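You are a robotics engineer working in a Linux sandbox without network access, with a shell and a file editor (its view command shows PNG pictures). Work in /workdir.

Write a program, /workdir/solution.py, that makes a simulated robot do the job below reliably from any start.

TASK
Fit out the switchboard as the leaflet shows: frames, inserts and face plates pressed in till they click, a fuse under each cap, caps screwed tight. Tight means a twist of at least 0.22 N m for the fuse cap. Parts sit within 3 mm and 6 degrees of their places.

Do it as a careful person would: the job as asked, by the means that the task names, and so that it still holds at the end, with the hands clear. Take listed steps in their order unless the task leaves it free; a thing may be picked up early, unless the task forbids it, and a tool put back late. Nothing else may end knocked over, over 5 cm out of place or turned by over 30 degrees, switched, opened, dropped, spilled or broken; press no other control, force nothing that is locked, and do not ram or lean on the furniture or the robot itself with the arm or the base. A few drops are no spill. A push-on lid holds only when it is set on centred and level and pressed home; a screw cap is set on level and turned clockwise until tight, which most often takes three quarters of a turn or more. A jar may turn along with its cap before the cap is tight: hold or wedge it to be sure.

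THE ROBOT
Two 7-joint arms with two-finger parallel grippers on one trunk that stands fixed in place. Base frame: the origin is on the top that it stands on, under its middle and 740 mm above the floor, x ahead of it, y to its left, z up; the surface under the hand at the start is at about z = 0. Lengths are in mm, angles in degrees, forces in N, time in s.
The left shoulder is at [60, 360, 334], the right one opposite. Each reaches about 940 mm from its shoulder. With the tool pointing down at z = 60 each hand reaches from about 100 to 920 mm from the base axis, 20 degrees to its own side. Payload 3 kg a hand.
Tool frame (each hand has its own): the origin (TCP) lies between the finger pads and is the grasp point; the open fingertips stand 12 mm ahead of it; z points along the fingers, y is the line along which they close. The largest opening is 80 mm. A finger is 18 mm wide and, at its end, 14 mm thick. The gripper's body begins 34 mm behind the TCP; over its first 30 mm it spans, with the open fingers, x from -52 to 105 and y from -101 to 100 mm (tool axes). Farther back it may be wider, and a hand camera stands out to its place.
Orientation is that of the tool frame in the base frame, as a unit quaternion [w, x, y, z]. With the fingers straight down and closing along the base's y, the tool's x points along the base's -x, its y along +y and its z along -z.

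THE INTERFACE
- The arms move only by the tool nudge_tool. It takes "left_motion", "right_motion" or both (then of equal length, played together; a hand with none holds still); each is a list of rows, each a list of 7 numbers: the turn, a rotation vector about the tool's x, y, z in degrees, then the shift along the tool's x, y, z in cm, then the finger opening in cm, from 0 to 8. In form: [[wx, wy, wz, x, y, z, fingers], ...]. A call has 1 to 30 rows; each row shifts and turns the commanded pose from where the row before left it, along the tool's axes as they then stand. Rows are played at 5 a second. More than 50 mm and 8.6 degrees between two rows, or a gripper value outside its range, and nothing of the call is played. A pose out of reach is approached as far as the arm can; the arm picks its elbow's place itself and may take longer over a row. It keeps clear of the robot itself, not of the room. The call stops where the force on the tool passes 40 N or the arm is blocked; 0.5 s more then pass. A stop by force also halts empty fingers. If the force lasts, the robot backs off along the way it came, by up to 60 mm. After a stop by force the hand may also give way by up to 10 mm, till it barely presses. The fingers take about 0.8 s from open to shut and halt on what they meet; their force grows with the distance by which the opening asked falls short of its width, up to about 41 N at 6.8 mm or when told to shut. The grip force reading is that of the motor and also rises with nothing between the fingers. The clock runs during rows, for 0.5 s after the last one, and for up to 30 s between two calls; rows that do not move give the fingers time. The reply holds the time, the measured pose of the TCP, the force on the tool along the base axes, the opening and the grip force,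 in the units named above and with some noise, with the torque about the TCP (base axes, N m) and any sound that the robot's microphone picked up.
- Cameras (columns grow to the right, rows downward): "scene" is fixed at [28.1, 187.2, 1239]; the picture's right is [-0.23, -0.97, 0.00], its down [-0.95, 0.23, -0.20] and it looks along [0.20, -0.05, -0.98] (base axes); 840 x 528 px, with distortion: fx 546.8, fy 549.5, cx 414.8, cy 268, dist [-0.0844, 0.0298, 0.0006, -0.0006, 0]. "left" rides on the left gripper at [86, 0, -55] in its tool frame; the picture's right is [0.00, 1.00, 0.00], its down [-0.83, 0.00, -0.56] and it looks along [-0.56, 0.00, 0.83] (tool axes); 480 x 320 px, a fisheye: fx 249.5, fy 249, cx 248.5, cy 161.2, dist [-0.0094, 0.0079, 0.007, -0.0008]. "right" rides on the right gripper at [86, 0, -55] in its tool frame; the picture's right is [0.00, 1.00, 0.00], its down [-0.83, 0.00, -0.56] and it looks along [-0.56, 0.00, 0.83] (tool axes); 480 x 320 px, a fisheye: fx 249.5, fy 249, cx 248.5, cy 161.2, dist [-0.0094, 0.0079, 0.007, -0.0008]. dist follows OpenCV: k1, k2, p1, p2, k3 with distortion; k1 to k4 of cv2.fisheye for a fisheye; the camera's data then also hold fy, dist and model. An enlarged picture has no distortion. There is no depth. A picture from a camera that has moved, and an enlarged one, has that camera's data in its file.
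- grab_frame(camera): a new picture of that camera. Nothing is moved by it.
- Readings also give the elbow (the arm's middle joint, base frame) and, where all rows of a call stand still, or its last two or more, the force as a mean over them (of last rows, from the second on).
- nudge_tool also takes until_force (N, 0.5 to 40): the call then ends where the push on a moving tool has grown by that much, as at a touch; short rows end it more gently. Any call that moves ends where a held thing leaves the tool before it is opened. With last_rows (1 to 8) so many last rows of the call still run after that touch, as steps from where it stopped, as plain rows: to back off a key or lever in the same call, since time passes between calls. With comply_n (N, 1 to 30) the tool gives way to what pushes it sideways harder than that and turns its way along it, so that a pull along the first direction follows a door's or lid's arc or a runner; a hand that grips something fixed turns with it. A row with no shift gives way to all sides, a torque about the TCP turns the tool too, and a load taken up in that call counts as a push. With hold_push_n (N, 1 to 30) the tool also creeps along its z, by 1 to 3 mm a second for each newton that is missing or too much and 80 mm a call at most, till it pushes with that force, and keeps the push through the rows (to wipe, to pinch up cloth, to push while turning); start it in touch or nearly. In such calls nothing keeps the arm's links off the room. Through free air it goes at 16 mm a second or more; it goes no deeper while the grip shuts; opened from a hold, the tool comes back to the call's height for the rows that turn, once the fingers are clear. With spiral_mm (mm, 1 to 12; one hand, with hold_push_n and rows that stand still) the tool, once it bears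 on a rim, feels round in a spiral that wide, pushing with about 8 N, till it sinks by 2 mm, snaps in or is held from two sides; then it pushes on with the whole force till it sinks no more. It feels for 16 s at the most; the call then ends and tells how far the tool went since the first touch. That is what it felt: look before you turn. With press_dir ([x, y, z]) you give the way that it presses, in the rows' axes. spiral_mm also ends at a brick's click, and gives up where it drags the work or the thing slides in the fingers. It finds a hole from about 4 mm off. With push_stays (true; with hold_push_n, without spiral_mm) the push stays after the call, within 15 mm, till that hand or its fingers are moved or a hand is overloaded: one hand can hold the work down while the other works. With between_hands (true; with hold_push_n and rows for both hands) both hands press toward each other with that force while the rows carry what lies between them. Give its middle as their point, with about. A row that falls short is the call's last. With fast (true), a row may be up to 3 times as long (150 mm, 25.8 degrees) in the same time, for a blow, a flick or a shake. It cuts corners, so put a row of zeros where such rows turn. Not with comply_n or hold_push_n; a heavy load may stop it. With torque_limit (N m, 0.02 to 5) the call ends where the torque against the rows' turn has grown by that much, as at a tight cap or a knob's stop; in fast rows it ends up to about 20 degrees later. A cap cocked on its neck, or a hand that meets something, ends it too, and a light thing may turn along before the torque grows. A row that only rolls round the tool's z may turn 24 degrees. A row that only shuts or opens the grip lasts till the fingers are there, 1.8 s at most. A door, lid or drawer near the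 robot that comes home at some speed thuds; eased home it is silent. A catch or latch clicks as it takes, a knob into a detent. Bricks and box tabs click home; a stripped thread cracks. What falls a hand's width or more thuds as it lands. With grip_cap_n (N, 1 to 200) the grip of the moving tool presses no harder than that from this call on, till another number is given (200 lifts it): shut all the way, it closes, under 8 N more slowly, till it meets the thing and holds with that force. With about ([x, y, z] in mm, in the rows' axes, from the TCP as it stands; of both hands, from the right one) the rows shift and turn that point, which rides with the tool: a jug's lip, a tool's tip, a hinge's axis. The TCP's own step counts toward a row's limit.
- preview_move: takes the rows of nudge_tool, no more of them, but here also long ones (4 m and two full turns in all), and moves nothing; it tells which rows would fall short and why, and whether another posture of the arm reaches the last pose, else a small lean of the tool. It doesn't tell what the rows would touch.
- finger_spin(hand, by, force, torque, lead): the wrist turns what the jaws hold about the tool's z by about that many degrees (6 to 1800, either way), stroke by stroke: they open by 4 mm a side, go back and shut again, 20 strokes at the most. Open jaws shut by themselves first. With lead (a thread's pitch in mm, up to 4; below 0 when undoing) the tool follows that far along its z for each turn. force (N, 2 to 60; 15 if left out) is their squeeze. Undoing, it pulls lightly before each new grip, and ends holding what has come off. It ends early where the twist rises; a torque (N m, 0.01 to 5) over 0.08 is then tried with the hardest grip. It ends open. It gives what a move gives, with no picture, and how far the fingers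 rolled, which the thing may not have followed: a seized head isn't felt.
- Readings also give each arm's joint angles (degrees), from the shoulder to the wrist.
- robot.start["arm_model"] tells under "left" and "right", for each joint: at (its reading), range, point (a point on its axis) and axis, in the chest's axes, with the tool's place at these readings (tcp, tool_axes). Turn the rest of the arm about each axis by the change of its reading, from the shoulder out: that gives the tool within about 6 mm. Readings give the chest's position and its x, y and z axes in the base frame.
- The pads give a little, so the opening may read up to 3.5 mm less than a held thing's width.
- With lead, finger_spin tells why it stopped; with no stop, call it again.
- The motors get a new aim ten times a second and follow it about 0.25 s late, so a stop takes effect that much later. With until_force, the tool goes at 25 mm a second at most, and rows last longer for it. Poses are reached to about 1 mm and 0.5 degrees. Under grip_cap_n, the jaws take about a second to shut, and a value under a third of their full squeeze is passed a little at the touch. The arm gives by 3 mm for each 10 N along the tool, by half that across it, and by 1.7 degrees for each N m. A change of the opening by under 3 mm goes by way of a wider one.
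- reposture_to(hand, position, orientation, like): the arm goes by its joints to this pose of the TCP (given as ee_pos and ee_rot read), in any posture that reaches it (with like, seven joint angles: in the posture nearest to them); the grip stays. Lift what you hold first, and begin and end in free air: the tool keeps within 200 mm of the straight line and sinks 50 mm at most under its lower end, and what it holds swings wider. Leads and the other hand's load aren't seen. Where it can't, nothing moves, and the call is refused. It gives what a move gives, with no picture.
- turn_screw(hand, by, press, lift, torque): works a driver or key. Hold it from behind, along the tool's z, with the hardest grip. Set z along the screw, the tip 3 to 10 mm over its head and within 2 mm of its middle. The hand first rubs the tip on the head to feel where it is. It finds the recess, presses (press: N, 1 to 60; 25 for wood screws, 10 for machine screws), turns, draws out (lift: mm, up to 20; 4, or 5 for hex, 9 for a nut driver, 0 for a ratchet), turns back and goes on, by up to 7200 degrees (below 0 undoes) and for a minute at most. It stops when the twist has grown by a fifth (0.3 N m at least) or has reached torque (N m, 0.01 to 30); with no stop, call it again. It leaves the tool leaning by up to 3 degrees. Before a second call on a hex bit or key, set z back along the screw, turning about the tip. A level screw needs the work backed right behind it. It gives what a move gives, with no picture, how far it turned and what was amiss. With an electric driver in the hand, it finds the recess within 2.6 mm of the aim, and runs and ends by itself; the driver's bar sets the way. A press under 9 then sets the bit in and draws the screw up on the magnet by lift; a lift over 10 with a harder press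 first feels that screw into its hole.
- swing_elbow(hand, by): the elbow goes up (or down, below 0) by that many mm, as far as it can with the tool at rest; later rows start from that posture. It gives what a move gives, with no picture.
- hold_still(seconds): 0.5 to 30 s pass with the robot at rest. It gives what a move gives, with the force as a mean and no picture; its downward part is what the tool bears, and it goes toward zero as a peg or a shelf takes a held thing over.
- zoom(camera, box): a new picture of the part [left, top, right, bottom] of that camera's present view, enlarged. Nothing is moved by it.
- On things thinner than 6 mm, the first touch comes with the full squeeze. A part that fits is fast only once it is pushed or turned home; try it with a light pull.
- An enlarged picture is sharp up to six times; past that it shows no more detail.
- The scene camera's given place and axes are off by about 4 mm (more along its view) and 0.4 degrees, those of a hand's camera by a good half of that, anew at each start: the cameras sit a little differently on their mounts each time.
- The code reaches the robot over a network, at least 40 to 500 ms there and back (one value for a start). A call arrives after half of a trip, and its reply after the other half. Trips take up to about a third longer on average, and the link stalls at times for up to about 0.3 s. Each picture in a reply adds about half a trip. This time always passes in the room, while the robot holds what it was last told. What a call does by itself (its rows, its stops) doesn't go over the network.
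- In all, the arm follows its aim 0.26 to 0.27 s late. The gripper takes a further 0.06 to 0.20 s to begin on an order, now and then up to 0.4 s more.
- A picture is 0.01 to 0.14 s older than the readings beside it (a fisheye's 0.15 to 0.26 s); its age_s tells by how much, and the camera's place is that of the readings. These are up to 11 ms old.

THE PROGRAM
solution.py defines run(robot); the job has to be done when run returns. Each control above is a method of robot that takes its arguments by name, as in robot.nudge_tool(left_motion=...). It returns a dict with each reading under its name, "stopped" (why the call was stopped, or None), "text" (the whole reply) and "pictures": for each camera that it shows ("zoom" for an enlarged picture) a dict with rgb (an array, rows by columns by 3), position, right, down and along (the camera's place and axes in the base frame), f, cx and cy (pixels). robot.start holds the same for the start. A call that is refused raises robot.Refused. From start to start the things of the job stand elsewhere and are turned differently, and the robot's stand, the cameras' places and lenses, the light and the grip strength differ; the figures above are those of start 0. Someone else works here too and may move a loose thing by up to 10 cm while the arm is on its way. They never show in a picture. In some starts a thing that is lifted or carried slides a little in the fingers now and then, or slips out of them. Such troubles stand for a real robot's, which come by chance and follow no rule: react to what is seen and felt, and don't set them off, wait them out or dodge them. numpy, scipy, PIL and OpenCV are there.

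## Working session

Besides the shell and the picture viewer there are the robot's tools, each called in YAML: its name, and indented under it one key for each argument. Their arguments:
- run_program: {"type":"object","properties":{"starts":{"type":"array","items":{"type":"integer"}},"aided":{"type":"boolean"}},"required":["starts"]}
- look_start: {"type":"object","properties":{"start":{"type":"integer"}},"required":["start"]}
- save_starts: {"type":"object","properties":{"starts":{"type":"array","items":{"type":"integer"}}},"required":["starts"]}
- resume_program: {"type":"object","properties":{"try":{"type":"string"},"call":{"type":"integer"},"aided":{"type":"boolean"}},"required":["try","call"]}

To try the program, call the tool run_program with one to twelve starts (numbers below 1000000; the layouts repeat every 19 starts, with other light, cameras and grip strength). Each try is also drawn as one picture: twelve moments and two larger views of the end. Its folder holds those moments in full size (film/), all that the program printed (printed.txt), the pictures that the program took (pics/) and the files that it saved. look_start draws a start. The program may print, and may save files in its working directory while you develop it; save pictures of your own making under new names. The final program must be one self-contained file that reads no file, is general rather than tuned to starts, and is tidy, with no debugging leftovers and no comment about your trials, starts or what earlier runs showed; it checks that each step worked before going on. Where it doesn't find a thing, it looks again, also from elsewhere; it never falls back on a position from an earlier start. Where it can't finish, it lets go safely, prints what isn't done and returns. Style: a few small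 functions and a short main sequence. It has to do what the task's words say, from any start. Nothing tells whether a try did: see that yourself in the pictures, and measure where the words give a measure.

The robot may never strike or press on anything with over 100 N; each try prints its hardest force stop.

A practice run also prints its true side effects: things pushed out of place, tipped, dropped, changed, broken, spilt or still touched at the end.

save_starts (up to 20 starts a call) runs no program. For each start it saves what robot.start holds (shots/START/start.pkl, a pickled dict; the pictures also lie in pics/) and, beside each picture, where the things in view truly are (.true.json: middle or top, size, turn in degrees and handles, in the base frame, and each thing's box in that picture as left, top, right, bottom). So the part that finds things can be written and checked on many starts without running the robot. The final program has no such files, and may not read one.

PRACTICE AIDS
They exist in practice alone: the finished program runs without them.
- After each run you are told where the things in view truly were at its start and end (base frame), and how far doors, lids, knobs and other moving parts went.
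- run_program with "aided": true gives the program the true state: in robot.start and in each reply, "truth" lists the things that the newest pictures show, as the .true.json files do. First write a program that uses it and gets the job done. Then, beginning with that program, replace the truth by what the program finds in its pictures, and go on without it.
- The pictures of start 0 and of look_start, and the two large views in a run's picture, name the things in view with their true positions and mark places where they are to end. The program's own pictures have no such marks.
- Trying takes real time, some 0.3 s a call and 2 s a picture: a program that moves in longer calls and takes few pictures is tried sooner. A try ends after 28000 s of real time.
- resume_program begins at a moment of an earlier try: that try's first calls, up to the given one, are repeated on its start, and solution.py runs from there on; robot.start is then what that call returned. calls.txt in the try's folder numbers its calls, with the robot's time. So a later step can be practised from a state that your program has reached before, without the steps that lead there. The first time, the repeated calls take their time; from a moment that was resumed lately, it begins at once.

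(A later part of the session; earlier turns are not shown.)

run_program:
  starts: [53,54,55,56,57,58,59,60,61,62]

```text
start 53: the program ran to its end; ended at 2196 s after 1104 calls; force stops 3, the hardest at 40 N; side effects: none; picture: runs/040_start53/film.png
truly, at the start (base frame, mm): cartridge fuse middle [260.0, -229.0, 18.0], turned -134.0 degrees; cartridge fuse middle [250.0, 250.0, 18.0], turned -103.0 degrees; black mounting frame middle [161.0, 474.0, 7.0], turned 105.0 degrees; socket insert middle [161.0, 56.0, 13.0], turned -144.0 degrees; socket insert middle [453.0, -276.0, 13.0], turned -56.0 degrees; socket insert middle [375.0, -132.0, 13.0], turned -80.0 degrees; face plate middle [487.0, 346.0, 5.0], turned -14.0 degrees; grey mounting frame middle [331.0, 542.0, 7.0], turned -69.0 degrees; switch insert middle [124.0, -80.0, 13.0], turned 55.0 degrees; pilot lamp middle [476.0, 151.0, 13.0], turned -106.0 degrees; switch insert middle [290.0, -145.0, 13.0], turned 15.0 degrees; face plate middle [581.0, 493.0, 5.0], turned 55.0 degrees; green mounting frame middle [164.0, 223.0, 7.0], turned -25.0 degrees; blank insert middle [442.0, -141.0, 13.0], turned 145.0 degrees; bell push middle [280.0, -80.0, 13.0], turned 177.0 degrees; blank insert middle [507.0, 46.0, 13.0], turned -93.0 degrees
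truly, at the end (base frame, mm): cartridge fuse middle [302.0, 65.0, 42.0], turned -89.0 degrees; cartridge fuse middle [378.0, 64.0, 42.0], turned -149.0 degrees; black mounting frame middle [340.0, 328.0, 51.0], turned 90.0 degrees; socket insert middle [364.0, 328.0, 52.0], turned -90.0 degrees; socket insert middle [316.0, 328.0, 52.0], turned 90.0 degrees; socket insert middle [340.0, 328.0, 52.0], turned -90.0 degrees; face plate middle [340.0, 328.0, 57.0], turned -90.0 degrees; grey mounting frame middle [340.0, 242.0, 51.0], turned -90.0 degrees; switch insert middle [316.0, 242.0, 52.0], turned 90.0 degrees; pilot lamp middle [340.0, 242.0, 52.0], turned -90.0 degrees; switch insert middle [364.0, 242.0, 52.0], turned 90.0 degrees; face plate middle [340.0, 242.0, 57.0], turned 90.0 degrees; green mounting frame middle [340.0, 156.0, 51.0], turned -90.0 degrees; blank insert middle [364.0, 156.0, 52.0], turned 90.0 degrees; bell push middle [340.0, 156.0, 52.0], turned -90.0 degrees; blank insert middle [316.0, 156.0, 52.0], turned 90.0 degrees
fitted 19 calls 1104 sim 2196.4 real 4840 cpu 2200 rss 610

start 54: the program ran to its end; ended at 1958 s after 864 calls; force stops 1, the hardest at 44 N; side effects: none; picture: runs/040_start54/film.png
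truly, at the start (base frame, mm): cartridge fuse middle [266.0, -445.0, 18.0], turned -22.0 degrees; cartridge fuse middle [448.0, -129.0, 18.0], turned 66.0 degrees; black mounting frame middle [413.0, 336.0, 7.0], turned 122.0 degrees; socket insert middle [193.0, -284.0, 13.0], turned -157.0 degrees; socket insert middle [383.0, -753.0, 13.0], turned -50.0 degrees; socket insert middle [553.0, -708.0, 13.0], turned -137.0 degrees; face plate middle [464.0, 35.0, 5.0], turned -93.0 degrees; grey mounting frame middle [302.0, 112.0, 7.0], turned -170.0 degrees; switch insert middle [152.0, -649.0, 13.0], turned 12.0 degrees; pilot lamp middle [405.0, -548.0, 13.0], turned -99.0 degrees; switch insert middle [200.0, -422.0, 13.0], turned -172.0 degrees; face plate middle [426.0, 183.0, 5.0], turned -88.0 degrees; green mounting frame middle [152.0, 107.0, 7.0], turned -97.0 degrees; blank insert middle [500.0, -238.0, 13.0], turned -103.0 degrees; bell push middle [287.0, -677.0, 13.0], turned -86.0 degrees; blank insert middle [568.0, -545.0, 13.0], turned -136.0 degrees
truly, at the end (base frame, mm): cartridge fuse middle [302.0, -336.0, 42.0], turned 68.0 degrees; cartridge fuse middle [378.0, -335.0, 42.0], turned 66.0 degrees; black mounting frame middle [340.0, -72.0, 51.0], turned 90.0 degrees; socket insert middle [364.0, -72.0, 52.0], turned -90.0 degrees; socket insert middle [316.0, -72.0, 52.0], turned 90.0 degrees; socket insert middle [340.0, -72.0, 52.0], turned -90.0 degrees; face plate middle [340.0, -72.0, 57.0], turned -90.0 degrees; grey mounting frame middle [340.0, -158.0, 51.0], turned -90.0 degrees; switch insert middle [364.0, -158.0, 52.0], turned 90.0 degrees; pilot lamp middle [340.0, -158.0, 52.0], turned -90.0 degrees; switch insert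 middle [316.0, -158.0, 52.0], turned -90.0 degrees; face plate middle [340.0, -158.0, 57.0], turned 90.0 degrees; blank insert middle [364.0, -244.0, 52.0], turned -90.0 degrees; bell push middle [340.0, -244.0, 52.0], turned 90.0 degrees; blank insert middle [316.0, -244.0, 52.0], turned -90.0 degrees; face plate middle [340.0, -244.0, 57.0], turned 90.0 degrees
fitted 19 calls 864 sim 1958.0 real 1961 cpu 235 rss 478

start 55: the program ran to its end; ended at 1823 s after 962 calls; force stops 0; side effects: none; picture: runs/040_start55/film.png
truly, at the start (base frame, mm): cartridge fuse middle [302.0, -441.0, 18.0], turned -96.0 degrees; cartridge fuse middle [157.0, -215.0, 18.0], turned -123.0 degrees; black mounting frame middle [158.0, 163.0, 7.0], turned -80.0 degrees; socket insert middle [211.0, 15.0, 13.0], turned 151.0 degrees; socket insert middle [325.0, -359.0, 13.0], turned -110.0 degrees; socket insert middle [182.0, -447.0, 13.0], turned 170.0 degrees; face plate middle [489.0, -96.0, 5.0], turned 15.0 degrees; grey mounting frame middle [310.0, 364.0, 7.0], turned -64.0 degrees; switch insert middle [571.0, -366.0, 13.0], turned 16.0 degrees; pilot lamp middle [248.0, -444.0, 13.0], turned -115.0 degrees; switch insert middle [336.0, -512.0, 13.0], turned 119.0 degrees; face plate middle [371.0, 191.0, 5.0], turned -108.0 degrees; green mounting frame middle [151.0, -146.0, 7.0], turned 90.0 degrees; blank insert middle [372.0, -433.0, 13.0], turned 121.0 degrees; bell push middle [174.0, -551.0, 13.0], turned 86.0 degrees; blank insert middle [373.0, -585.0, 13.0], turned -33.0 degrees
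truly, at the end (base frame, mm): cartridge fuse middle [379.0, -236.0, 42.0], turned -141.0 degrees; cartridge fuse middle [302.0, -235.0, 42.0], turned -139.0 degrees; socket insert middle [364.0, 28.0, 52.0], turned 90.0 degrees; socket insert middle [340.0, 28.0, 52.0], turned -90.0 degrees; socket insert middle [316.0, 28.0, 52.0], turned 90.0 degrees; face plate middle [340.0, 28.0, 57.0], turned 90.0 degrees; grey mounting frame middle [340.0, -58.0, 51.0], turned -90.0 degrees; switch insert middle [364.0, -58.0, 52.0], turned 89.0 degrees; pilot lamp middle [340.0, -58.0, 52.0], turned 90.0 degrees; switch insert middle [316.0, -58.0, 52.0], turned -90.0 degrees; face plate middle [340.0, -58.0, 57.0], turned 90.0 degrees; blank insert middle [364.0, -144.0, 52.0], turned 90.0 degrees; bell push middle [340.0, -144.0, 52.0], turned 90.0 degrees; blank insert middle [316.0, -144.0, 52.0], turned 90.0 degrees; face plate middle [340.0, -144.0, 57.0], turned -90.0 degrees; fuse cap middle [378.0, -236.0, 49.0], turned -62.0 degrees
fitted 19 calls 960 sim 1822.6 real 2085 cpu 290 rss 532

start 56: the program ran to its end; ended at 331 s after 142 calls; force stops 0; side effects: none; picture: runs/040_start56/film.png
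truly, at the start (base frame, mm): cartridge fuse middle [219.0, 64.0, 18.0], turned -100.0 degrees; cartridge fuse middle [445.0, -233.0, 18.0], turned 5.0 degrees; black mounting frame middle [178.0, 251.0, 7.0], turned -168.0 degrees; socket insert middle [162.0, 123.0, 13.0], turned 21.0 degrees; socket insert middle [620.0, -40.0, 13.0], turned 69.0 degrees; socket insert middle [387.0, -120.0, 13.0], turned -137.0 degrees; face plate middle [95.0, 565.0, 5.0], turned 180.0 degrees; grey mounting frame middle [349.0, 700.0, 7.0], turned 136.0 degrees; switch insert middle [73.0, -106.0, 13.0], turned -93.0 degrees; pilot lamp middle [281.0, -112.0, 13.0], turned -147.0 degrees; switch insert middle [84.0, 57.0, 13.0], turned 154.0 degrees; face plate middle [485.0, 588.0, 5.0], turned 13.0 degrees; green mounting frame middle [354.0, 481.0, 7.0], turned 110.0 degrees; blank insert middle [307.0, -177.0, 13.0], turned -97.0 degrees; bell push middle [264.0, -60.0, 13.0], turned -4.0 degrees; blank insert middle [86.0, -34.0, 13.0], turned 29.0 degrees
truly, at the end (base frame, mm): cartridge fuse middle [219.0, 64.0, 18.0], turned -100.0 degrees; cartridge fuse middle [445.0, -233.0, 18.0], turned 5.0 degrees; black mounting frame middle [340.0, 328.0, 51.0], turned -90.0 degrees; socket insert middle [162.0, 123.0, 13.0], turned 21.0 degrees; socket insert middle [620.0, -40.0, 13.0], turned 69.0 degrees; socket insert middle [387.0, -120.0, 13.0], turned -137.0 degrees; face plate middle [95.0, 565.0, 5.0], turned 180.0 degrees; grey mounting frame middle [321.0, 760.0, 7.0], turned 0.0 degrees; switch insert middle [73.0, -106.0, 13.0], turned -93.0 degrees; pilot lamp middle [281.0, -112.0, 13.0], turned -147.0 degrees; switch insert middle [84.0, 57.0, 13.0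], turned 154.0 degrees; face plate middle [485.0, 588.0, 5.0], turned 13.0 degrees; green mounting frame middle [354.0, 481.0, 7.0], turned 110.0 degrees; blank insert middle [307.0, -177.0, 13.0], turned -97.0 degrees; bell push middle [264.0, -60.0, 13.0], turned -4.0 degrees; blank insert middle [86.0, -34.0, 13.0], turned 29.0 degrees
fitted 1 calls 142 sim 330.9 real 2085 cpu 673 rss 352

start 57: the program ran to its end; ended at 1919 s after 892 calls; force stops 2, the hardest at 40 N; side effects: none; picture: runs/040_start57/film.png
truly, at the start (base frame, mm): cartridge fuse middle [517.0, -231.0, 18.0], turned 101.0 degrees; cartridge fuse middle [274.0, -172.0, 18.0], turned -87.0 degrees; black mounting frame middle [250.0, 412.0, 7.0], turned -38.0 degrees; socket insert middle [562.0, -157.0, 13.0], turned 114.0 degrees; socket insert middle [221.0, -299.0, 13.0], turned -170.0 degrees; socket insert middle [422.0, -400.0, 13.0], turned -153.0 degrees; face plate middle [483.0, 331.0, 5.0], turned -94.0 degrees; grey mounting frame middle [137.0, 562.0, 7.0], turned 178.0 degrees; switch insert middle [187.0, -23.0, 13.0], turned 157.0 degrees; pilot lamp middle [650.0, -224.0, 13.0], turned 125.0 degrees; switch insert middle [168.0, -232.0, 13.0], turned -172.0 degrees; face plate middle [464.0, 471.0, 5.0], turned -90.0 degrees; green mounting frame middle [144.0, 177.0, 7.0], turned 60.0 degrees; blank insert middle [210.0, 58.0, 13.0], turned -42.0 degrees; bell push middle [132.0, -120.0, 13.0], turned -77.0 degrees; blank insert middle [327.0, -150.0, 13.0], turned -104.0 degrees
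truly, at the end (base frame, mm): cartridge fuse middle [378.0, -36.0, 42.0], turned 101.0 degrees; cartridge fuse middle [302.0, -36.0, 42.0], turned -42.0 degrees; black mounting frame middle [340.0, 228.0, 51.0], turned 90.0 degrees; socket insert middle [364.0, 228.0, 52.0], turned 90.0 degrees; socket insert middle [340.0, 228.0, 52.0], turned 90.0 degrees; socket insert middle [316.0, 228.0, 52.0], turned -90.0 degrees; face plate middle [340.0, 228.0, 57.0], turned 90.0 degrees; switch insert middle [364.0, 142.0, 52.0], turned 90.0 degrees; pilot lamp middle [340.0, 142.0, 52.0], turned -90.0 degrees; switch insert middle [316.0, 142.0, 52.0], turned 90.0 degrees; face plate middle [340.0, 142.0, 57.0], turned 90.0 degrees; blank insert middle [364.0, 56.0, 52.0], turned -90.0 degrees; bell push middle [340.0, 56.0, 52.0], turned -90.0 degrees; blank insert middle [316.0, 56.0, 52.0], turned -90.0 degrees; face plate middle [340.0, 56.0, 57.0], turned -90.0 degrees; fuse cap middle [302.0, -36.0, 49.0], turned -107.0 degrees
fitted 19 calls 890 sim 1918.9 real 2313 cpu 366 rss 502

start 58: the program ran to its end; ended at 2065 s after 981 calls; force stops 0; side effects: none; picture: runs/040_start58/film.png
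truly, at the start (base frame, mm): cartridge fuse middle [370.0, 10.0, 6.0], turned 90.0 degrees; cartridge fuse middle [254.0, 118.0, 18.0], turned 147.0 degrees; black mounting frame middle [161.0, 197.0, 7.0], turned 117.0 degrees; socket insert middle [305.0, -102.0, 13.0], turned 166.0 degrees; socket insert middle [347.0, -328.0, 13.0], turned -67.0 degrees; socket insert middle [509.0, 63.0, 13.0], turned 142.0 degrees; face plate middle [512.0, 179.0, 5.0], turned -2.0 degrees; grey mounting frame middle [289.0, 724.0, 7.0], turned 52.0 degrees; switch insert middle [81.0, -211.0, 13.0], turned -30.0 degrees; pilot lamp middle [555.0, -115.0, 13.0], turned 52.0 degrees; switch insert middle [454.0, -187.0, 13.0], turned 174.0 degrees; face plate middle [383.0, 487.0, 5.0], turned -89.0 degrees; green mounting frame middle [619.0, 530.0, 7.0], turned -10.0 degrees; blank insert middle [387.0, -259.0, 13.0], turned 176.0 degrees; bell push middle [75.0, -73.0, 13.0], turned 48.0 degrees; blank insert middle [202.0, -311.0, 13.0], turned 97.0 degrees
truly, at the end (base frame, mm): cartridge fuse middle [302.0, 63.0, 42.0], turned -171.0 degrees; cartridge fuse middle [378.0, 63.0, 42.0], turned 102.0 degrees; black mounting frame middle [340.0, 328.0, 51.0], turned 90.0 degrees; socket insert middle [364.0, 328.0, 52.0], turned -90.0 degrees; socket insert middle [316.0, 328.0, 52.0], turned 91.0 degrees; socket insert middle [340.0, 328.0, 52.0], turned 90.0 degrees; face plate middle [340.0, 328.0, 57.0], turned 90.0 degrees; grey mounting frame middle [340.0, 242.0, 51.0], turned 90.0 degrees; switch insert middle [316.0, 242.0, 52.0], turned -90.0 degrees; pilot lamp middle [340.0, 242.0, 52.0], turned -90.0 degrees; switch insert middle [364.0, 242.0, 52.0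], turned -89.0 degrees; face plate middle [340.0, 242.0, 57.0], turned -90.0 degrees; green mounting frame middle [340.0, 156.0, 51.0], turned -90.0 degrees; blank insert middle [364.0, 156.0, 52.0], turned -90.0 degrees; bell push middle [340.0, 156.0, 52.0], turned -90.0 degrees; blank insert middle [316.0, 156.0, 52.0], turned 90.0 degrees
fitted 19 calls 981 sim 2064.7 real 2186 cpu 283 rss 499

start 59: the program ran to its end; ended at 1699 s after 868 calls; force stops 3, the hardest at 40 N; side effects: none; picture: runs/040_start59/film.png
truly, at the start (base frame, mm): cartridge fuse middle [399.0, -197.0, 18.0], turned -97.0 degrees; cartridge fuse middle [292.0, -184.0, 18.0], turned 59.0 degrees; black mounting frame middle [152.0, 462.0, 7.0], turned 20.0 degrees; socket insert middle [341.0, -291.0, 13.0], turned 100.0 degrees; socket insert middle [188.0, -189.0, 13.0], turned 86.0 degrees; socket insert middle [445.0, -290.0, 13.0], turned 45.0 degrees; face plate middle [481.0, 151.0, 5.0], turned 10.0 degrees; grey mounting frame middle [437.0, 334.0, 7.0], turned -92.0 degrees; switch insert middle [423.0, -431.0, 13.0], turned 175.0 degrees; pilot lamp middle [210.0, 46.0, 13.0], turned 33.0 degrees; switch insert middle [481.0, -384.0, 13.0], turned -172.0 degrees; face plate middle [486.0, 463.0, 5.0], turned -118.0 degrees; green mounting frame middle [131.0, 70.0, 7.0], turned -173.0 degrees; blank insert middle [501.0, 15.0, 13.0], turned -135.0 degrees; bell push middle [212.0, -21.0, 13.0], turned 107.0 degrees; blank insert middle [124.0, -167.0, 13.0], turned 98.0 degrees
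truly, at the end (base frame, mm): cartridge fuse middle [378.0, -35.0, 42.0], turned -53.0 degrees; cartridge fuse middle [301.0, -36.0, 42.0], turned 59.0 degrees; socket insert middle [340.0, 228.0, 52.0], turned -90.0 degrees; socket insert middle [364.0, 228.0, 52.0], turned 90.0 degrees; socket insert middle [316.0, 228.0, 52.0], turned 91.0 degrees; face plate middle [340.0, 228.0, 57.0], turned -90.0 degrees; grey mounting frame middle [340.0, 142.0, 51.0], turned -90.0 degrees; switch insert middle [316.0, 142.0, 52.0], turned -90.0 degrees; pilot lamp middle [340.0, 142.0, 52.0], turned 90.0 degrees; switch insert middle [364.0, 142.0, 52.0], turned -89.0 degrees; face plate middle [340.0, 142.0, 57.0], turned 90.0 degrees; blank insert middle [364.0, 56.0, 52.0], turned -90.0 degrees; bell push middle [340.0, 56.0, 52.0], turned 90.0 degrees; blank insert middle [316.0, 56.0, 52.0], turned 90.0 degrees; face plate middle [340.0, 56.0, 57.0], turned -90.0 degrees; fuse cap middle [378.0, -36.0, 49.0], turned 72.0 degrees
fitted 19 calls 868 sim 1699.0 real 2556 cpu 520 rss 479

start 60: the program ran to its end; ended at 2036 s after 963 calls; force stops 0; side effects: none; picture: runs/040_start60/film.png
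truly, at the start (base frame, mm): cartridge fuse middle [429.0, -231.0, 18.0], turned 2.0 degrees; cartridge fuse middle [340.0, -136.0, 18.0], turned -106.0 degrees; black mounting frame middle [-17.0, 507.0, 7.0], turned 166.0 degrees; socket insert middle [103.0, 36.0, 13.0], turned -15.0 degrees; socket insert middle [139.0, 147.0, 13.0], turned -131.0 degrees; socket insert middle [461.0, 98.0, 13.0], turned 39.0 degrees; face plate middle [465.0, 481.0, 5.0], turned -99.0 degrees; grey mounting frame middle [245.0, 668.0, 7.0], turned 5.0 degrees; switch insert middle [356.0, -43.0, 13.0], turned -111.0 degrees; pilot lamp middle [176.0, 230.0, 13.0], turned -46.0 degrees; switch insert middle [234.0, -47.0, 13.0], turned -166.0 degrees; face plate middle [290.0, 848.0, 5.0], turned 61.0 degrees; green mounting frame middle [201.0, 521.0, 7.0], turned -73.0 degrees; blank insert middle [439.0, 323.0, 13.0], turned 54.0 degrees; bell push middle [190.0, 34.0, 13.0], turned 2.0 degrees; blank insert middle [351.0, -219.0, 13.0], turned -9.0 degrees
truly, at the end (base frame, mm): cartridge fuse middle [252.0, 113.0, 42.0], turned 47.0 degrees; cartridge fuse middle [328.0, 113.0, 42.0], turned -61.0 degrees; socket insert middle [266.0, 378.0, 52.0], turned 90.0 degrees; socket insert middle [314.0, 378.0, 52.0], turned -90.0 degrees; socket insert middle [290.0, 378.0, 52.0], turned 89.0 degrees; face plate middle [290.0, 378.0, 57.0], turned 89.0 degrees; grey mounting frame middle [290.0, 292.0, 51.0], turned -90.0 degrees; switch insert middle [314.0, 292.0, 52.0], turned -90.0 degrees; pilot lamp middle [290.0, 292.0, 52.0], turned 90.0 degrees; switch insert middle [266.0, 292.0, 52.0], turned -90.0 degrees; face plate middle [290.0, 292.0, 57.0], turned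 90.0 degrees; green mounting frame middle [290.0, 206.0, 51.0], turned 90.0 degrees; blank insert middle [314.0, 206.0, 52.0], turned 90.0 degrees; bell push middle [290.0, 206.0, 52.0], turned 90.0 degrees; blank insert middle [266.0, 206.0, 52.0], turned 90.0 degrees; face plate middle [290.0, 206.0, 57.0], turned 90.0 degrees
fitted 19 calls 963 sim 2035.5 real 2196 cpu 305 rss 475

start 61: the program ran to its end; ended at 1839 s after 979 calls; force stops 0; side effects: none; picture: runs/040_start61/film.png
truly, at the start (base frame, mm): cartridge fuse middle [451.0, -87.0, 18.0], turned -139.0 degrees; cartridge fuse middle [454.0, -18.0, 18.0], turned 71.0 degrees; black mounting frame middle [341.0, 191.0, 7.0], turned -157.0 degrees; socket insert middle [423.0, -536.0, 13.0], turned -77.0 degrees; socket insert middle [102.0, -202.0, 13.0], turned 0.0 degrees; socket insert middle [485.0, -249.0, 13.0], turned -140.0 degrees; face plate middle [527.0, 130.0, 5.0], turned -83.0 degrees; grey mounting frame middle [238.0, 385.0, 7.0], turned -130.0 degrees; switch insert middle [369.0, -631.0, 13.0], turned -129.0 degrees; pilot lamp middle [249.0, -311.0, 13.0], turned -164.0 degrees; switch insert middle [301.0, -628.0, 13.0], turned -46.0 degrees; face plate middle [465.0, 231.0, 5.0], turned -90.0 degrees; green mounting frame middle [162.0, 197.0, 7.0], turned 23.0 degrees; blank insert middle [570.0, -549.0, 13.0], turned -102.0 degrees; bell push middle [152.0, -479.0, 13.0], turned -123.0 degrees; blank insert middle [512.0, -137.0, 13.0], turned 39.0 degrees
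truly, at the end (base frame, mm): cartridge fuse middle [378.0, -236.0, 42.0], turned 174.0 degrees; cartridge fuse middle [301.0, -236.0, 42.0], turned 25.0 degrees; black mounting frame middle [340.0, 28.0, 51.0], turned -90.0 degrees; socket insert middle [316.0, 28.0, 52.0], turned 90.0 degrees; socket insert middle [340.0, 28.0, 52.0], turned -90.0 degrees; socket insert middle [364.0, 28.0, 52.0], turned -90.0 degrees; face plate middle [340.0, 28.0, 57.0], turned -90.0 degrees; grey mounting frame middle [340.0, -58.0, 51.0], turned 90.0 degrees; switch insert middle [364.0, -58.0, 52.0], turned -90.0 degrees; pilot lamp middle [340.0, -58.0, 52.0], turned -90.0 degrees; switch insert middle [316.0, -58.0, 52.0], turned -91.0 degrees; face plate middle [340.0, -58.0, 57.0], turned -90.0 degrees; blank insert middle [316.0, -144.0, 52.0], turned -90.0 degrees; bell push middle [340.0, -144.0, 52.0], turned -91.0 degrees; blank insert middle [364.0, -144.0, 52.0], turned 90.0 degrees; face plate middle [340.0, -144.0, 57.0], turned 90.0 degrees
fitted 19 calls 979 sim 1838.7 real 2002 cpu 259 rss 512

start 62: the program ran to its end; ended at 2008 s after 981 calls; force stops 1, the hardest at 40 N; side effects: none; picture: runs/040_start62/film.png
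truly, at the start (base frame, mm): cartridge fuse middle [458.0, 65.0, 18.0], turned 111.0 degrees; cartridge fuse middle [276.0, 14.0, 18.0], turned -82.0 degrees; black mounting frame middle [108.0, 544.0, 7.0], turned 99.0 degrees; socket insert middle [493.0, -155.0, 13.0], turned 121.0 degrees; socket insert middle [113.0, 104.0, 13.0], turned -48.0 degrees; socket insert middle [319.0, -231.0, 13.0], turned 166.0 degrees; face plate middle [490.0, 234.0, 5.0], turned -171.0 degrees; grey mounting frame middle [182.0, 683.0, 7.0], turned -37.0 degrees; switch insert middle [413.0, -160.0, 13.0], turned -128.0 degrees; pilot lamp middle [403.0, -23.0, 13.0], turned -121.0 degrees; switch insert middle [526.0, 12.0, 13.0], turned -156.0 degrees; face plate middle [438.0, 548.0, 5.0], turned -84.0 degrees; green mounting frame middle [280.0, 498.0, 7.0], turned -25.0 degrees; blank insert middle [173.0, -276.0, 13.0], turned -26.0 degrees; bell push middle [502.0, -241.0, 13.0], turned -165.0 degrees; blank insert middle [585.0, -135.0, 13.0], turned 122.0 degrees
truly, at the end (base frame, mm): cartridge fuse middle [378.0, 65.0, 42.0], turned 111.0 degrees; cartridge fuse middle [302.0, 65.0, 42.0], turned -81.0 degrees; black mounting frame middle [340.0, 328.0, 51.0], turned -90.0 degrees; socket insert middle [340.0, 328.0, 52.0], turned -89.0 degrees; socket insert middle [364.0, 328.0, 52.0], turned -90.0 degrees; face plate middle [340.0, 328.0, 57.0], turned 90.0 degrees; grey mounting frame middle [340.0, 242.0, 51.0], turned 90.0 degrees; switch insert middle [316.0, 242.0, 52.0], turned -90.0 degrees; pilot lamp middle [340.0, 242.0, 52.0], turned -90.0 degrees; switch insert middle [364.0, 242.0, 52.0], turned 91.0 degrees; face plate middle [340.0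, 242.0, 57.0], turned 90.0 degrees; green mounting frame middle [340.0, 156.0, 51.0], turned -90.0 degrees; blank insert middle [316.0, 156.0, 52.0], turned -90.0 degrees; bell push middle [340.0, 156.0, 52.0], turned -90.0 degrees; blank insert middle [364.0, 156.0, 52.0], turned 90.0 degrees; face plate middle [340.0, 156.0, 57.0], turned 90.0 degrees
fitted 19 calls 981 sim 2007.4 real 2972 cpu 757 rss 544
```

```bash
cd /workdir; for s in 53 54 55 56 57 58 59 60 61 62; do echo "== $s"; grep -E "PRINT|REFUSED|NO grasp|RECOVER|recovered|route|UNSURE" runs/040_start$s/log.txt | sed -E 's/ +/ /g' | cut -c1-150 | head -40; done
```

```text
== 53
[ 73 164.1] route left 30 4 cpu 4.1 [-54.9 8.8 -13.2 170.3 37.7 47.1 -1.2] [37.66 61.72 35.07 80.78 23.66 36.88 80.5 ] [ 0.4 -19.8 -0.2 99.8 -0.1 85.2
[144 335.5] route left 30 NONE cpu 15.1 [ -21.7 7.8 -2.5 160.4 1.3 11.8 -116. ] [ 68.3 66.78 -45.83 69.58 48.03 62.45 109. ] [ -0.1 -20. 0. 100. 0.1 8
[144 335.5] route left 150 NONE cpu 47.3 [ -21.7 7.8 -2.5 160.4 1.3 11.8 -116. ] [ 68.3 66.78 -45.83 69.58 48.03 62.45 109. ] [ -0.1 -20. 0. 100. 0.1 
[144 335.5] PRINT no clear way for the left arm; trying again
[144 335.5] route left 30 4 cpu 4.7 [ -21.7 7.8 -2.5 160.4 1.3 11.8 -116. ] [-107.25 -72.2 124.18 68.73 58.7 67.19 106. ] [ -0.1 -20. 0. 100. 0.1 85.1
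[156 384.6] route left 30 3 cpu 3.1 [-106.2 -72.4 122.3 70. 62. 67.6 104.3] [ 47.16 24.35 -2.4 99.61 -21.7 42.27 -120.5 ] [ -0.1 -20. 0. 100. 0.1 85.1
[172 416.3] route right 30 NONE cpu 6.2 [ 21.6 35.7 0.9 109.3 -0.6 35.1 -67.2] [ 62. 35.96 3.47 100.46 -2.96 43.66 -23. ] [ 0. -19.8 0. 99.7 0. 85.4 0
[172 416.3] route right 150 NONE cpu 15.2 [ 21.6 35.7 0.9 109.3 -0.6 35.1 -67.2] [ 62. 35.96 3.47 100.46 -2.96 43.66 -23. ] [ 0. -19.8 0. 99.7 0. 85.4
[172 416.3] PRINT no clear way for the right arm; trying again
[478 905.5] PRINT the blank is not where it was seen; trying again
[605 1093.4] route left 30 3 cpu 5.0 [ -1.6 14.7 -2.6 148.1 2.4 17.4 -20.5] [ 54.01 45.84 7.98 90.53 -8.22 44.21 -114.5 ] [ 0.5 -20.2 -0.5 100.2 0. 84
[624 1129.7] route left 30 4 cpu 5.1 [-11.5 25.1 -2.3 128.5 1.9 26.4 -50.7] [ 51.22 20.18 11.26 138.64 -10.43 21.86 -108.5 ] [ 0.5 -20.2 -0.5 100.2 0.
[669 1218.2] PRINT this plate does not fit; trying again
[689 1253.8] route left 30 3 cpu 3.8 [-22.2 38.3 -4.2 104.2 4.1 37.6 6.2] [ 56.79 17.38 13.97 144.13 -12.54 19.4 -98. ] [ 1. -19.8 -0.7 99.8 -0.1 85.1
[754 1377.2] PRINT the plate slipped out of the fingers; trying again
[755 1378.5] RECOVER plate [ 398.7 -198.7 53.7 -0. 0. 90.8]
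[769 1404.5] recovered [ 399.3 -199.5 0.7 0.4 -0.3 -88.7] middle [ 399.23 -199.51 5.22]
[962 1808.2] PRINT the left arm was stopped: stopped (left hand): the force on the tool passed its limit at 40 N (the readings are from after the stop
[982 1847.1] PRINT the cap slipped out of the fingers; trying again
[983 1848.3] RECOVER cap [301.5 64.7 88.6 0. -0.1 45.1]
[1005 1903.8] recovered [420.7 -86.9 15.8 -83.1 -52.5 -84.4] middle [426.29 -73. 16.71]
[1014 1943.6] route left 30 3 cpu 5.3 [ 30.1 29.1 15.1 140.7 -8.8 -19.5 -67.2] [ 72. 53.69 0. 77.02 -15.53 104.44 -14. ] [ 0. -20. 0. 99.9 -0.1 85.1 0
[1022 1964.4] set down [ 280. -122.6 0. 0. 0. -60. ] UNSURE
[1022 1964.4] RECOVER cap [ 280. -122.6 0. 0. 0. -60. ]
[1039 1996.4] recovered [ 281.6 -123.3 27.6 75.5 162.6 -0.1] middle [ 281.79 -123.38 12.64]
[1058 2041.4] set down [ 160.1 -160. 30. -178.5 23.5 0. ] UNSURE
[1058 2041.4] RECOVER cap [ 160.1 -160. 30. -178.5 23.5 0. ]
[1068 2061.7] recovered [ 159.6 -159.4 -0.1 -0.4 -0.3 8.9] middle [ 159.48 -159.31 14.93]
== 54
[429 873.8] route right 30 3 cpu 3.4 [-36.3 8.6 -15.5 156.8 8.7 15.2 -64. ] [ 52.06 5.17 20.66 162.21 -8.07 13.08 -99.5 ] [ 0.6 -20.2 -0.5 100.2 -0.2 
[579 1174.7] PRINT this plate does not fit; trying again
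== 55
[438 749.1] REFUSED reposture_to it found no way there; nothing moved [array([ -28.1, 14.7, -48.6, 164.7, -116.9, -12.2, 46.5])] [ 4.01 4.83 -23.55 16
[519 875.2] PRINT the plate slipped out of the fingers; trying again
[520 876.4] RECOVER plate [ 351.1 -59.1 106.1 -0.1 -0.1 -179.2]
[534 905.5] recovered [347.8 -25. 65.7 -0.2 0.5 0.9] middle [347.8 -24.97 70.24]
[567 975.9] PRINT this plate does not fit; trying again
[654 1124.4] route right 30 4 cpu 3.8 [ -1.7 25.7 -5. 127.9 4.8 26.6 34.7] [ 44.5 10.47 9.23 141.85 -3.58 27.86 56.5 ] [ -0.1 -19.8 0.1 99.7 -0.1 85.3
[689 1188.4] PRINT the plate slipped out of the fingers; trying again
[690 1189.6] RECOVER plate [259.5 125.3 85.4 2.9 -3. -3.2]
[710 1224.7] recovered [258.9 127.9 1.4 -0.3 -0. 174.6] middle [258.87 127.87 5.89]
[770 1348.9] REFUSED reposture_to it found no way there; nothing moved [array([ 43.4, 22.6, -75.4, 157.7, -125. , -27. , -22.8])] [ 48.42 0.59 -57.12 
== 56
[ 73 170.8] route right 30 3 cpu 6.4 [ 68.7 30.7 9.1 117.4 -8.9 32.6 -18.1] [ 12.97 25.9 3.54 125.69 -3.24 28.49 -161. ] [ 0.7 -20. -0.6 100. 0. 84.9 
[ 92 209.6] route right 30 4 cpu 5.2 [ 17.5 23.3 0.2 132. -0.4 24.5 -71.8] [ 64.2 49.75 4.94 75.83 -4.62 54.61 -20. ] [ 0.7 -20. -0.6 100. 0. 84.9 0.1
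[119 261.2] PRINT the grey frame is not where it was seen; trying again
[130 278.8] route left 30 NONE cpu 10.3 [-49.3 23.7 -2.6 131.4 2.5 24.8 -93.5] [ 44.84 49.13 1.95 83.9 -2.02 47.01 -132.5 ] [ 1.5 -20. -1.1 100. -0.4 
[130 278.8] route left 150 NONE cpu 25.7 [-49.3 23.7 -2.6 131.4 2.5 24.8 -93.5] [ 44.84 49.13 1.95 83.9 -2.02 47.01 -132.5 ] [ 1.5 -20. -1.1 100. -0.4
[130 278.8] PRINT no clear way for the left arm; trying again
[130 278.8] route left 30 NONE cpu 9.4 [-49.3 23.7 -2.6 131.4 2.5 24.8 -93.5] [ 59.89 50.75 -17.04 83.45 17.65 48.44 -143. ] [ 1.5 -20. -1.1 100. -0.4
[130 278.8] route left 150 NONE cpu 25.3 [-49.3 23.7 -2.6 131.4 2.5 24.8 -93.5] [ 59.89 50.75 -17.04 83.45 17.65 48.44 -143. ] [ 1.5 -20. -1.1 100. -0
[130 278.8] PRINT no clear way for the left arm; trying again
[130 278.8] route left 30 NONE cpu 10.2 [-49.3 23.7 -2.6 131.4 2.5 24.8 -93.5] [ 72.78 56.08 -34.66 82.17 36.15 53.12 -152. ] [ 1.5 -20. -1.1 100. -0.
[130 278.8] route left 150 NONE cpu 28.3 [-49.3 23.7 -2.6 131.4 2.5 24.8 -93.5] [ 72.78 56.08 -34.66 82.17 36.15 53.12 -152. ] [ 1.5 -20. -1.1 100. -0
[130 278.8] PRINT no clear way for the left arm; trying again
[130 278.8] route left 30 NONE cpu 8.0 [-49.3 23.7 -2.6 131.4 2.5 24.8 -93.5] [ 29.8 51.65 21.12 83.21 -21.91 49.22 -122. ] [ 1.5 -20. -1.1 100. -0.4 
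[130 278.8] route left 150 NONE cpu 21.6 [-49.3 23.7 -2.6 131.4 2.5 24.8 -93.5] [ 29.8 51.65 21.12 83.21 -21.91 49.22 -122. ] [ 1.5 -20. -1.1 100. -0.
[130 278.8] PRINT no clear way for the left arm; trying again
[130 278.8] route left 30 NONE cpu 8.5 [-49.3 23.7 -2.6 131.4 2.5 24.8 -93.5] [ 42.96 49.86 4.5 82.67 -4.65 47.65 -86. ] [ 1.5 -20. -1.1 100. -0.4 85.
[130 278.8] route left 150 NONE cpu 23.5 [-49.3 23.7 -2.6 131.4 2.5 24.8 -93.5] [ 42.96 49.86 4.5 82.67 -4.65 47.65 -86. ] [ 1.5 -20. -1.1 100. -0.4 8
[130 278.8] PRINT no clear way for the left arm; trying again
[130 278.8] route left 30 NONE cpu 8.5 [-49.3 23.7 -2.6 131.4 2.5 24.8 -93.5] [ 58. 50.96 -14.63 82.37 15.16 48.61 -96.5 ] [ 1.5 -20. -1.1 100. -0.4 8
[130 278.8] route left 150 NONE cpu 20.7 [-49.3 23.7 -2.6 131.4 2.5 24.8 -93.5] [ 58. 50.96 -14.63 82.37 15.16 48.61 -96.5 ] [ 1.5 -20. -1.1 100. -0.4
[130 278.8] PRINT no clear way for the left arm; trying again
[130 278.8] route left 30 NONE cpu 8.0 [-49.3 23.7 -2.6 131.4 2.5 24.8 -93.5] [ 70.87 55.71 -32.19 81.19 33.54 52.79 -105.5 ] [ 1.5 -20. -1.1 100. -0.
[130 278.8] route left 150 NONE cpu 21.8 [-49.3 23.7 -2.6 131.4 2.5 24.8 -93.5] [ 70.87 55.71 -32.19 81.19 33.54 52.79 -105.5 ] [ 1.5 -20. -1.1 100. -
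[130 278.8] PRINT no clear way for the left arm; trying again
[130 278.8] route left 30 NONE cpu 6.2 [-49.3 23.7 -2.6 131.4 2.5 24.8 -93.5] [ 27.94 53.05 24.06 81.82 -25. 50.45 -75.5 ] [ 1.5 -20. -1.1 100. -0.4 8
[130 278.8] route left 150 NONE cpu 15.6 [-49.3 23.7 -2.6 131.4 2.5 24.8 -93.5] [ 27.94 53.05 24.06 81.82 -25. 50.45 -75.5 ] [ 1.5 -20. -1.1 100. -0.4
[130 278.8] PRINT no clear way for the left arm; trying again
[130 278.8] route left 30 NONE cpu 8.0 [-49.3 23.7 -2.6 131.4 2.5 24.8 -93.5] [ 81.71 64.34 -49.76 79.56 52.32 60.39 -113. ] [ 1.5 -20. -1.1 100. -0.4
[130 278.8] route left 150 NONE cpu 21.5 [-49.3 23.7 -2.6 131.4 2.5 24.8 -93.5] [ 81.71 64.34 -49.76 79.56 52.32 60.39 -113. ] [ 1.5 -20. -1.1 100. -0
[130 278.8] PRINT no clear way for the left arm; trying again
[130 278.8] route left 30 NONE cpu 7.1 [-49.3 23.7 -2.6 131.4 2.5 24.8 -93.5] [ 44.81 50.41 2.02 81.5 -2.09 48.13 -42.5 ] [ 1.5 -20. -1.1 100. -0.4 85
[130 278.8] route left 150 NONE cpu 19.0 [-49.3 23.7 -2.6 131.4 2.5 24.8 -93.5] [ 44.81 50.41 2.02 81.5 -2.09 48.13 -42.5 ] [ 1.5 -20. -1.1 100. -0.4 
[130 278.8] PRINT no clear way for the left arm; trying again
[130 278.8] route left 30 NONE cpu 7.9 [-49.3 23.7 -2.6 131.4 2.5 24.8 -93.5] [ 59.83 52.1 -17.41 81.04 18.06 49.61 -53. ] [ 1.5 -20. -1.1 100. -0.4 8
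[130 278.8] route left 150 NONE cpu 22.6 [-49.3 23.7 -2.6 131.4 2.5 24.8 -93.5] [ 59.83 52.1 -17.41 81.04 18.06 49.61 -53. ] [ 1.5 -20. -1.1 100. -0.4
[130 278.8] PRINT no clear way for the left arm; trying again
[130 278.8] route left 30 NONE cpu 8.8 [-49.3 23.7 -2.6 131.4 2.5 24.8 -93.5] [ 72.7 57.68 -35.6 79.7 37.17 54.52 -62. ] [ 1.5 -20. -1.1 100. -0.4 85.
[130 278.8] route left 150 NONE cpu 23.0 [-49.3 23.7 -2.6 131.4 2.5 24.8 -93.5] [ 72.7 57.68 -35.6 79.7 37.17 54.52 -62. ] [ 1.5 -20. -1.1 100. -0.4 8
[130 278.8] PRINT no clear way for the left arm; trying again
[130 278.8] route left 30 NONE cpu 7.8 [-49.3 23.7 -2.6 131.4 2.5 24.8 -93.5] [ 29.8 53.05 21.66 80.79 -22.49 50.44 -32. ] [ 1.5 -20. -1.1 100. -0.4 8
== 57
[ 74 183.8] route right 30 3 cpu 10.1 [ 60.1 63.6 20.1 63.7 4.8 47.7 -76.7] [ -1.68 32.94 -0.75 110.12 -0.57 58.93 -182. ] [ 0.5 -19.8 -0.3 99.8 -0.4 
[121 291.4] PRINT the grey frame is not where it was seen; trying again
[339 696.7] route right 30 NONE cpu 6.9 [ 11.9 31.5 1.2 114.8 -0.9 33.6 -20.6] [ 47.4 23.49 13.24 122.08 -9.09 35.32 -113. ] [ 0.1 -19.9 -0.2 100. 0.2
[339 696.7] route right 150 3 cpu 8.0 [ 11.9 31.5 1.2 114.8 -0.9 33.6 -20.6] [ 47.4 23.49 13.24 122.08 -9.09 35.32 -113. ] [ 0.1 -19.9 -0.2 100. 0.2 8
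[549 1098.4] PRINT this plate does not fit; trying again
[572 1140.3] REFUSED reposture_to it found no way there; nothing moved [array([ 110.8, -15.3, -100. , 166.3, -47.2, 19.8, 56.6])] [ 110.8 -15.3 -100. 
[588 1169.2] REFUSED reposture_to it found no way there; nothing moved [array([ 150.7, -4.3, -136.4, 169.6, -43. , 5.6, 56.8])] [ 150.7 -4.3 -136.4 16
[589 1170.4] PRINT the left arm fell short of a pose; trying again
[590 1172.6] route left 30 4 cpu 8.5 [ 163.6 19.5 -125.5 171.7 39.6 21.9 -0.3] [ 42.22 22.1 31.12 140.27 -19.28 23.02 -90.5 ] [ 0.6 -19.8 -0.6 99.7 0.
== 58
[103 222.1] route left 30 3 cpu 3.2 [-44. 14.3 -11.8 149. 10. 17.5 -13.4] [ 49.75 4.49 20.81 166.82 -10.12 9.11 -99.5 ] [ 0.8 -20.1 -0.5 100.2 -0.5 84
[392 744.3] route left 30 3 cpu 9.2 [ 40.1 36.9 34.6 134. -45.1 -5.6 -8.7] [ 47.98 36.24 14.26 105.04 -23.79 69.06 -194. ] [ 0.4 -20. -0.3 100. -0.1 8
[530 992.5] PRINT the blank is not where it was seen; trying again
[610 1144.2] route left 30 3 cpu 4.9 [45.1 51.6 -4.5 79.5 4.8 49. 84.4] [-23.45 17.39 -13.51 103.85 -9.26 77.16 -33.5 ] [ -0.1 -19.9 0.1 99.9 0.1 85. 
[698 1353.0] PRINT this plate does not fit; trying again
[716 1388.8] route right 30 NONE cpu 6.1 [ 16.8 33.4 2.2 113. -2.2 33.7 -114.3] [ 64.05 48.85 5.15 76.1 -4.72 55.26 -110. ] [ 0. -20. -0.1 100. 0.2 85
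[716 1388.8] route right 150 4 cpu 11.0 [ 16.8 33.4 2.2 113. -2.2 33.7 -114.3] [ 64.05 48.85 5.15 76.1 -4.72 55.26 -110. ] [ 0. -20. -0.1 100. 0.2 85.
== 59
[510 894.3] PRINT this plate does not fit; trying again
[559 981.0] PRINT the plate does not go in; trying again
[628 1134.9] PRINT this plate does not fit; trying again
== 60
[ 73 177.0] route left 30 3 cpu 6.2 [-85.7 2. -15.7 169.3 -21.8 52.8 -5.3] [ 74.15 45.49 -17.96 97.06 -36.61 58.12 -50. ] [ 0.5 -20.1 -0.5 100.2 -0.1 
[ 82 199.2] set down [ 480. -115. 0. 0. 0. -135.] UNSURE
[ 82 199.2] RECOVER black frame [ 480. -115. 0. 0. 0. -135.]
[ 99 235.2] recovered [ 478.3 -118. -0.4 -0.3 0.2 -134.8] middle [ 478.32 -118.01 6.56]
[142 323.4] route left 30 NONE cpu 7.8 [-45.6 6.9 -10.7 162.2 7.6 11. -58.4] [ 41.38 44.42 8.22 93.39 -8.46 42.81 -126.5 ] [ 0.5 -20.2 -0.4 100.3 -0.1
[142 323.4] route left 150 5 cpu 15.6 [-45.6 6.9 -10.7 162.2 7.6 11. -58.4] [ 41.38 44.42 8.22 93.39 -8.46 42.81 -126.5 ] [ 0.5 -20.2 -0.4 100.3 -0.1 
[195 459.7] route left 30 4 cpu 7.8 [-43.9 -2. 1.9 169.7 -18.7 41.5 -7.8] [ 83.28 39.9 -33.98 119.08 -24. 10.79 -98. ] [ 0.5 -20. -0.5 99.9 0.1 85.1 0
[589 1162.4] route left 30 4 cpu 7.2 [-11.8 13.4 -3.8 150.5 3.4 16.2 -27.6] [ 39.78 36.41 9.34 108.42 -9.45 35.91 -125. ] [ 0.6 -20. -0.4 100. -0.3 85
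[608 1203.5] route left 30 3 cpu 4.8 [-27.4 14.3 -8.4 149.2 7.2 16.7 2.9] [ 50.17 14.31 13.68 149.44 -11.55 16.97 -105.5 ] [ 0.6 -20. -0.4 100. -0.3 8
[674 1337.9] route left 30 3 cpu 4.0 [-58.3 25.2 -5.4 128.9 5.5 26.2 -97.1] [ 55.59 12.73 13.32 152.14 -10.8 15.73 -101. ] [ 0.4 -20.2 -0.3 100.2 -0.1
[708 1410.7] PRINT this plate does not fit; trying again
== 61
[ 69 143.9] PRINT the black frame is not where it was seen; trying again
[114 221.0] PRINT the grey frame slipped out of the fingers; trying again
[115 223.2] RECOVER grey frame [237.9 385.7 54. -0.2 -0.2 139.4]
[136 265.6] recovered [236.1 383.7 -0.9 -0.3 -0.1 -43.7] middle [236.06 383.72 6.13]
[341 605.7] PRINT the switch slipped out of the fingers; trying again
[342 607.0] RECOVER switch [ 302.5 -626.8 54.9 -0.1 0. 43. ]
[358 637.1] recovered [ 322.9 -622.2 9.3 -101.9 -30.1 -115.6] middle [ 333.45 -615.6 10.78]
[374 670.4] set down [ 468.9 -648.9 11.6 100.8 -41.8 100.8] UNSURE
[374 670.4] RECOVER switch [ 468.9 -648.9 11.6 100.8 -41.8 100.8]
[388 696.7] recovered [ 469. -647.6 9.8 31.4 80.8 -37.7] middle [ 477.84 -656.33 10.95]
[712 1213.7] PRINT this plate does not fit; trying again
== 62
[133 284.6] set down [280. -75. 0. -0. 0. -90.] UNSURE
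[133 284.6] RECOVER grey frame [280. -75. 0. -0. 0. -90.]
[149 317.5] recovered [281.3 -73.9 0.3 -0.4 -0.7 90. ] middle [281.24 -73.92 7.26]
[604 1110.9] route left 30 NONE cpu 11.2 [-34.9 24.1 -9. 130.9 8.5 25.7 10.2] [ 42.88 54.49 7.42 74.34 -7.7 51.66 -128. ] [ 0.8 -19.9 -0.5 99.8 -0.4 8
[604 1110.9] route left 150 5 cpu 27.8 [-34.9 24.1 -9. 130.9 8.5 25.7 10.2] [ 42.88 54.49 7.42 74.34 -7.7 51.66 -128. ] [ 0.8 -19.9 -0.5 99.8 -0.4 85.
[606 1143.4] PRINT the plate slipped out of the fingers; trying again
[607 1144.7] RECOVER plate [433.3 728. 55.3 -0.1 0.2 61. ]
[622 1176.0] recovered [433.8 728.7 0.9 -0.1 0.1 62.6] middle [433.76 728.72 5.43]
[631 1208.1] route left 30 NONE cpu 10.4 [-34.2 24.1 -9.5 130.9 9. 25.7 11.4] [ 42.95 54.4 7.35 74.47 -7.63 51.6 -128. ] [ 0.8 -19.9 -0.5 99.8 -0.4 85
[631 1208.1] route left 150 5 cpu 28.0 [-34.2 24.1 -9.5 130.9 9. 25.7 11.4] [ 42.95 54.4 7.35 74.47 -7.63 51.6 -128. ] [ 0.8 -19.9 -0.5 99.8 -0.4 85.1
[679 1331.5] PRINT this plate does not fit; trying again
[931 1842.7] PRINT the cap slipped out of the fingers; trying again
[932 1844.0] RECOVER cap [302.4 65.1 89. -0.1 -0.1 44.9]
[946 1874.7] recovered [319.6 -12.1 1.3 4.3 -6.5 31.8] middle [318.27 -13.59 16.17]
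```

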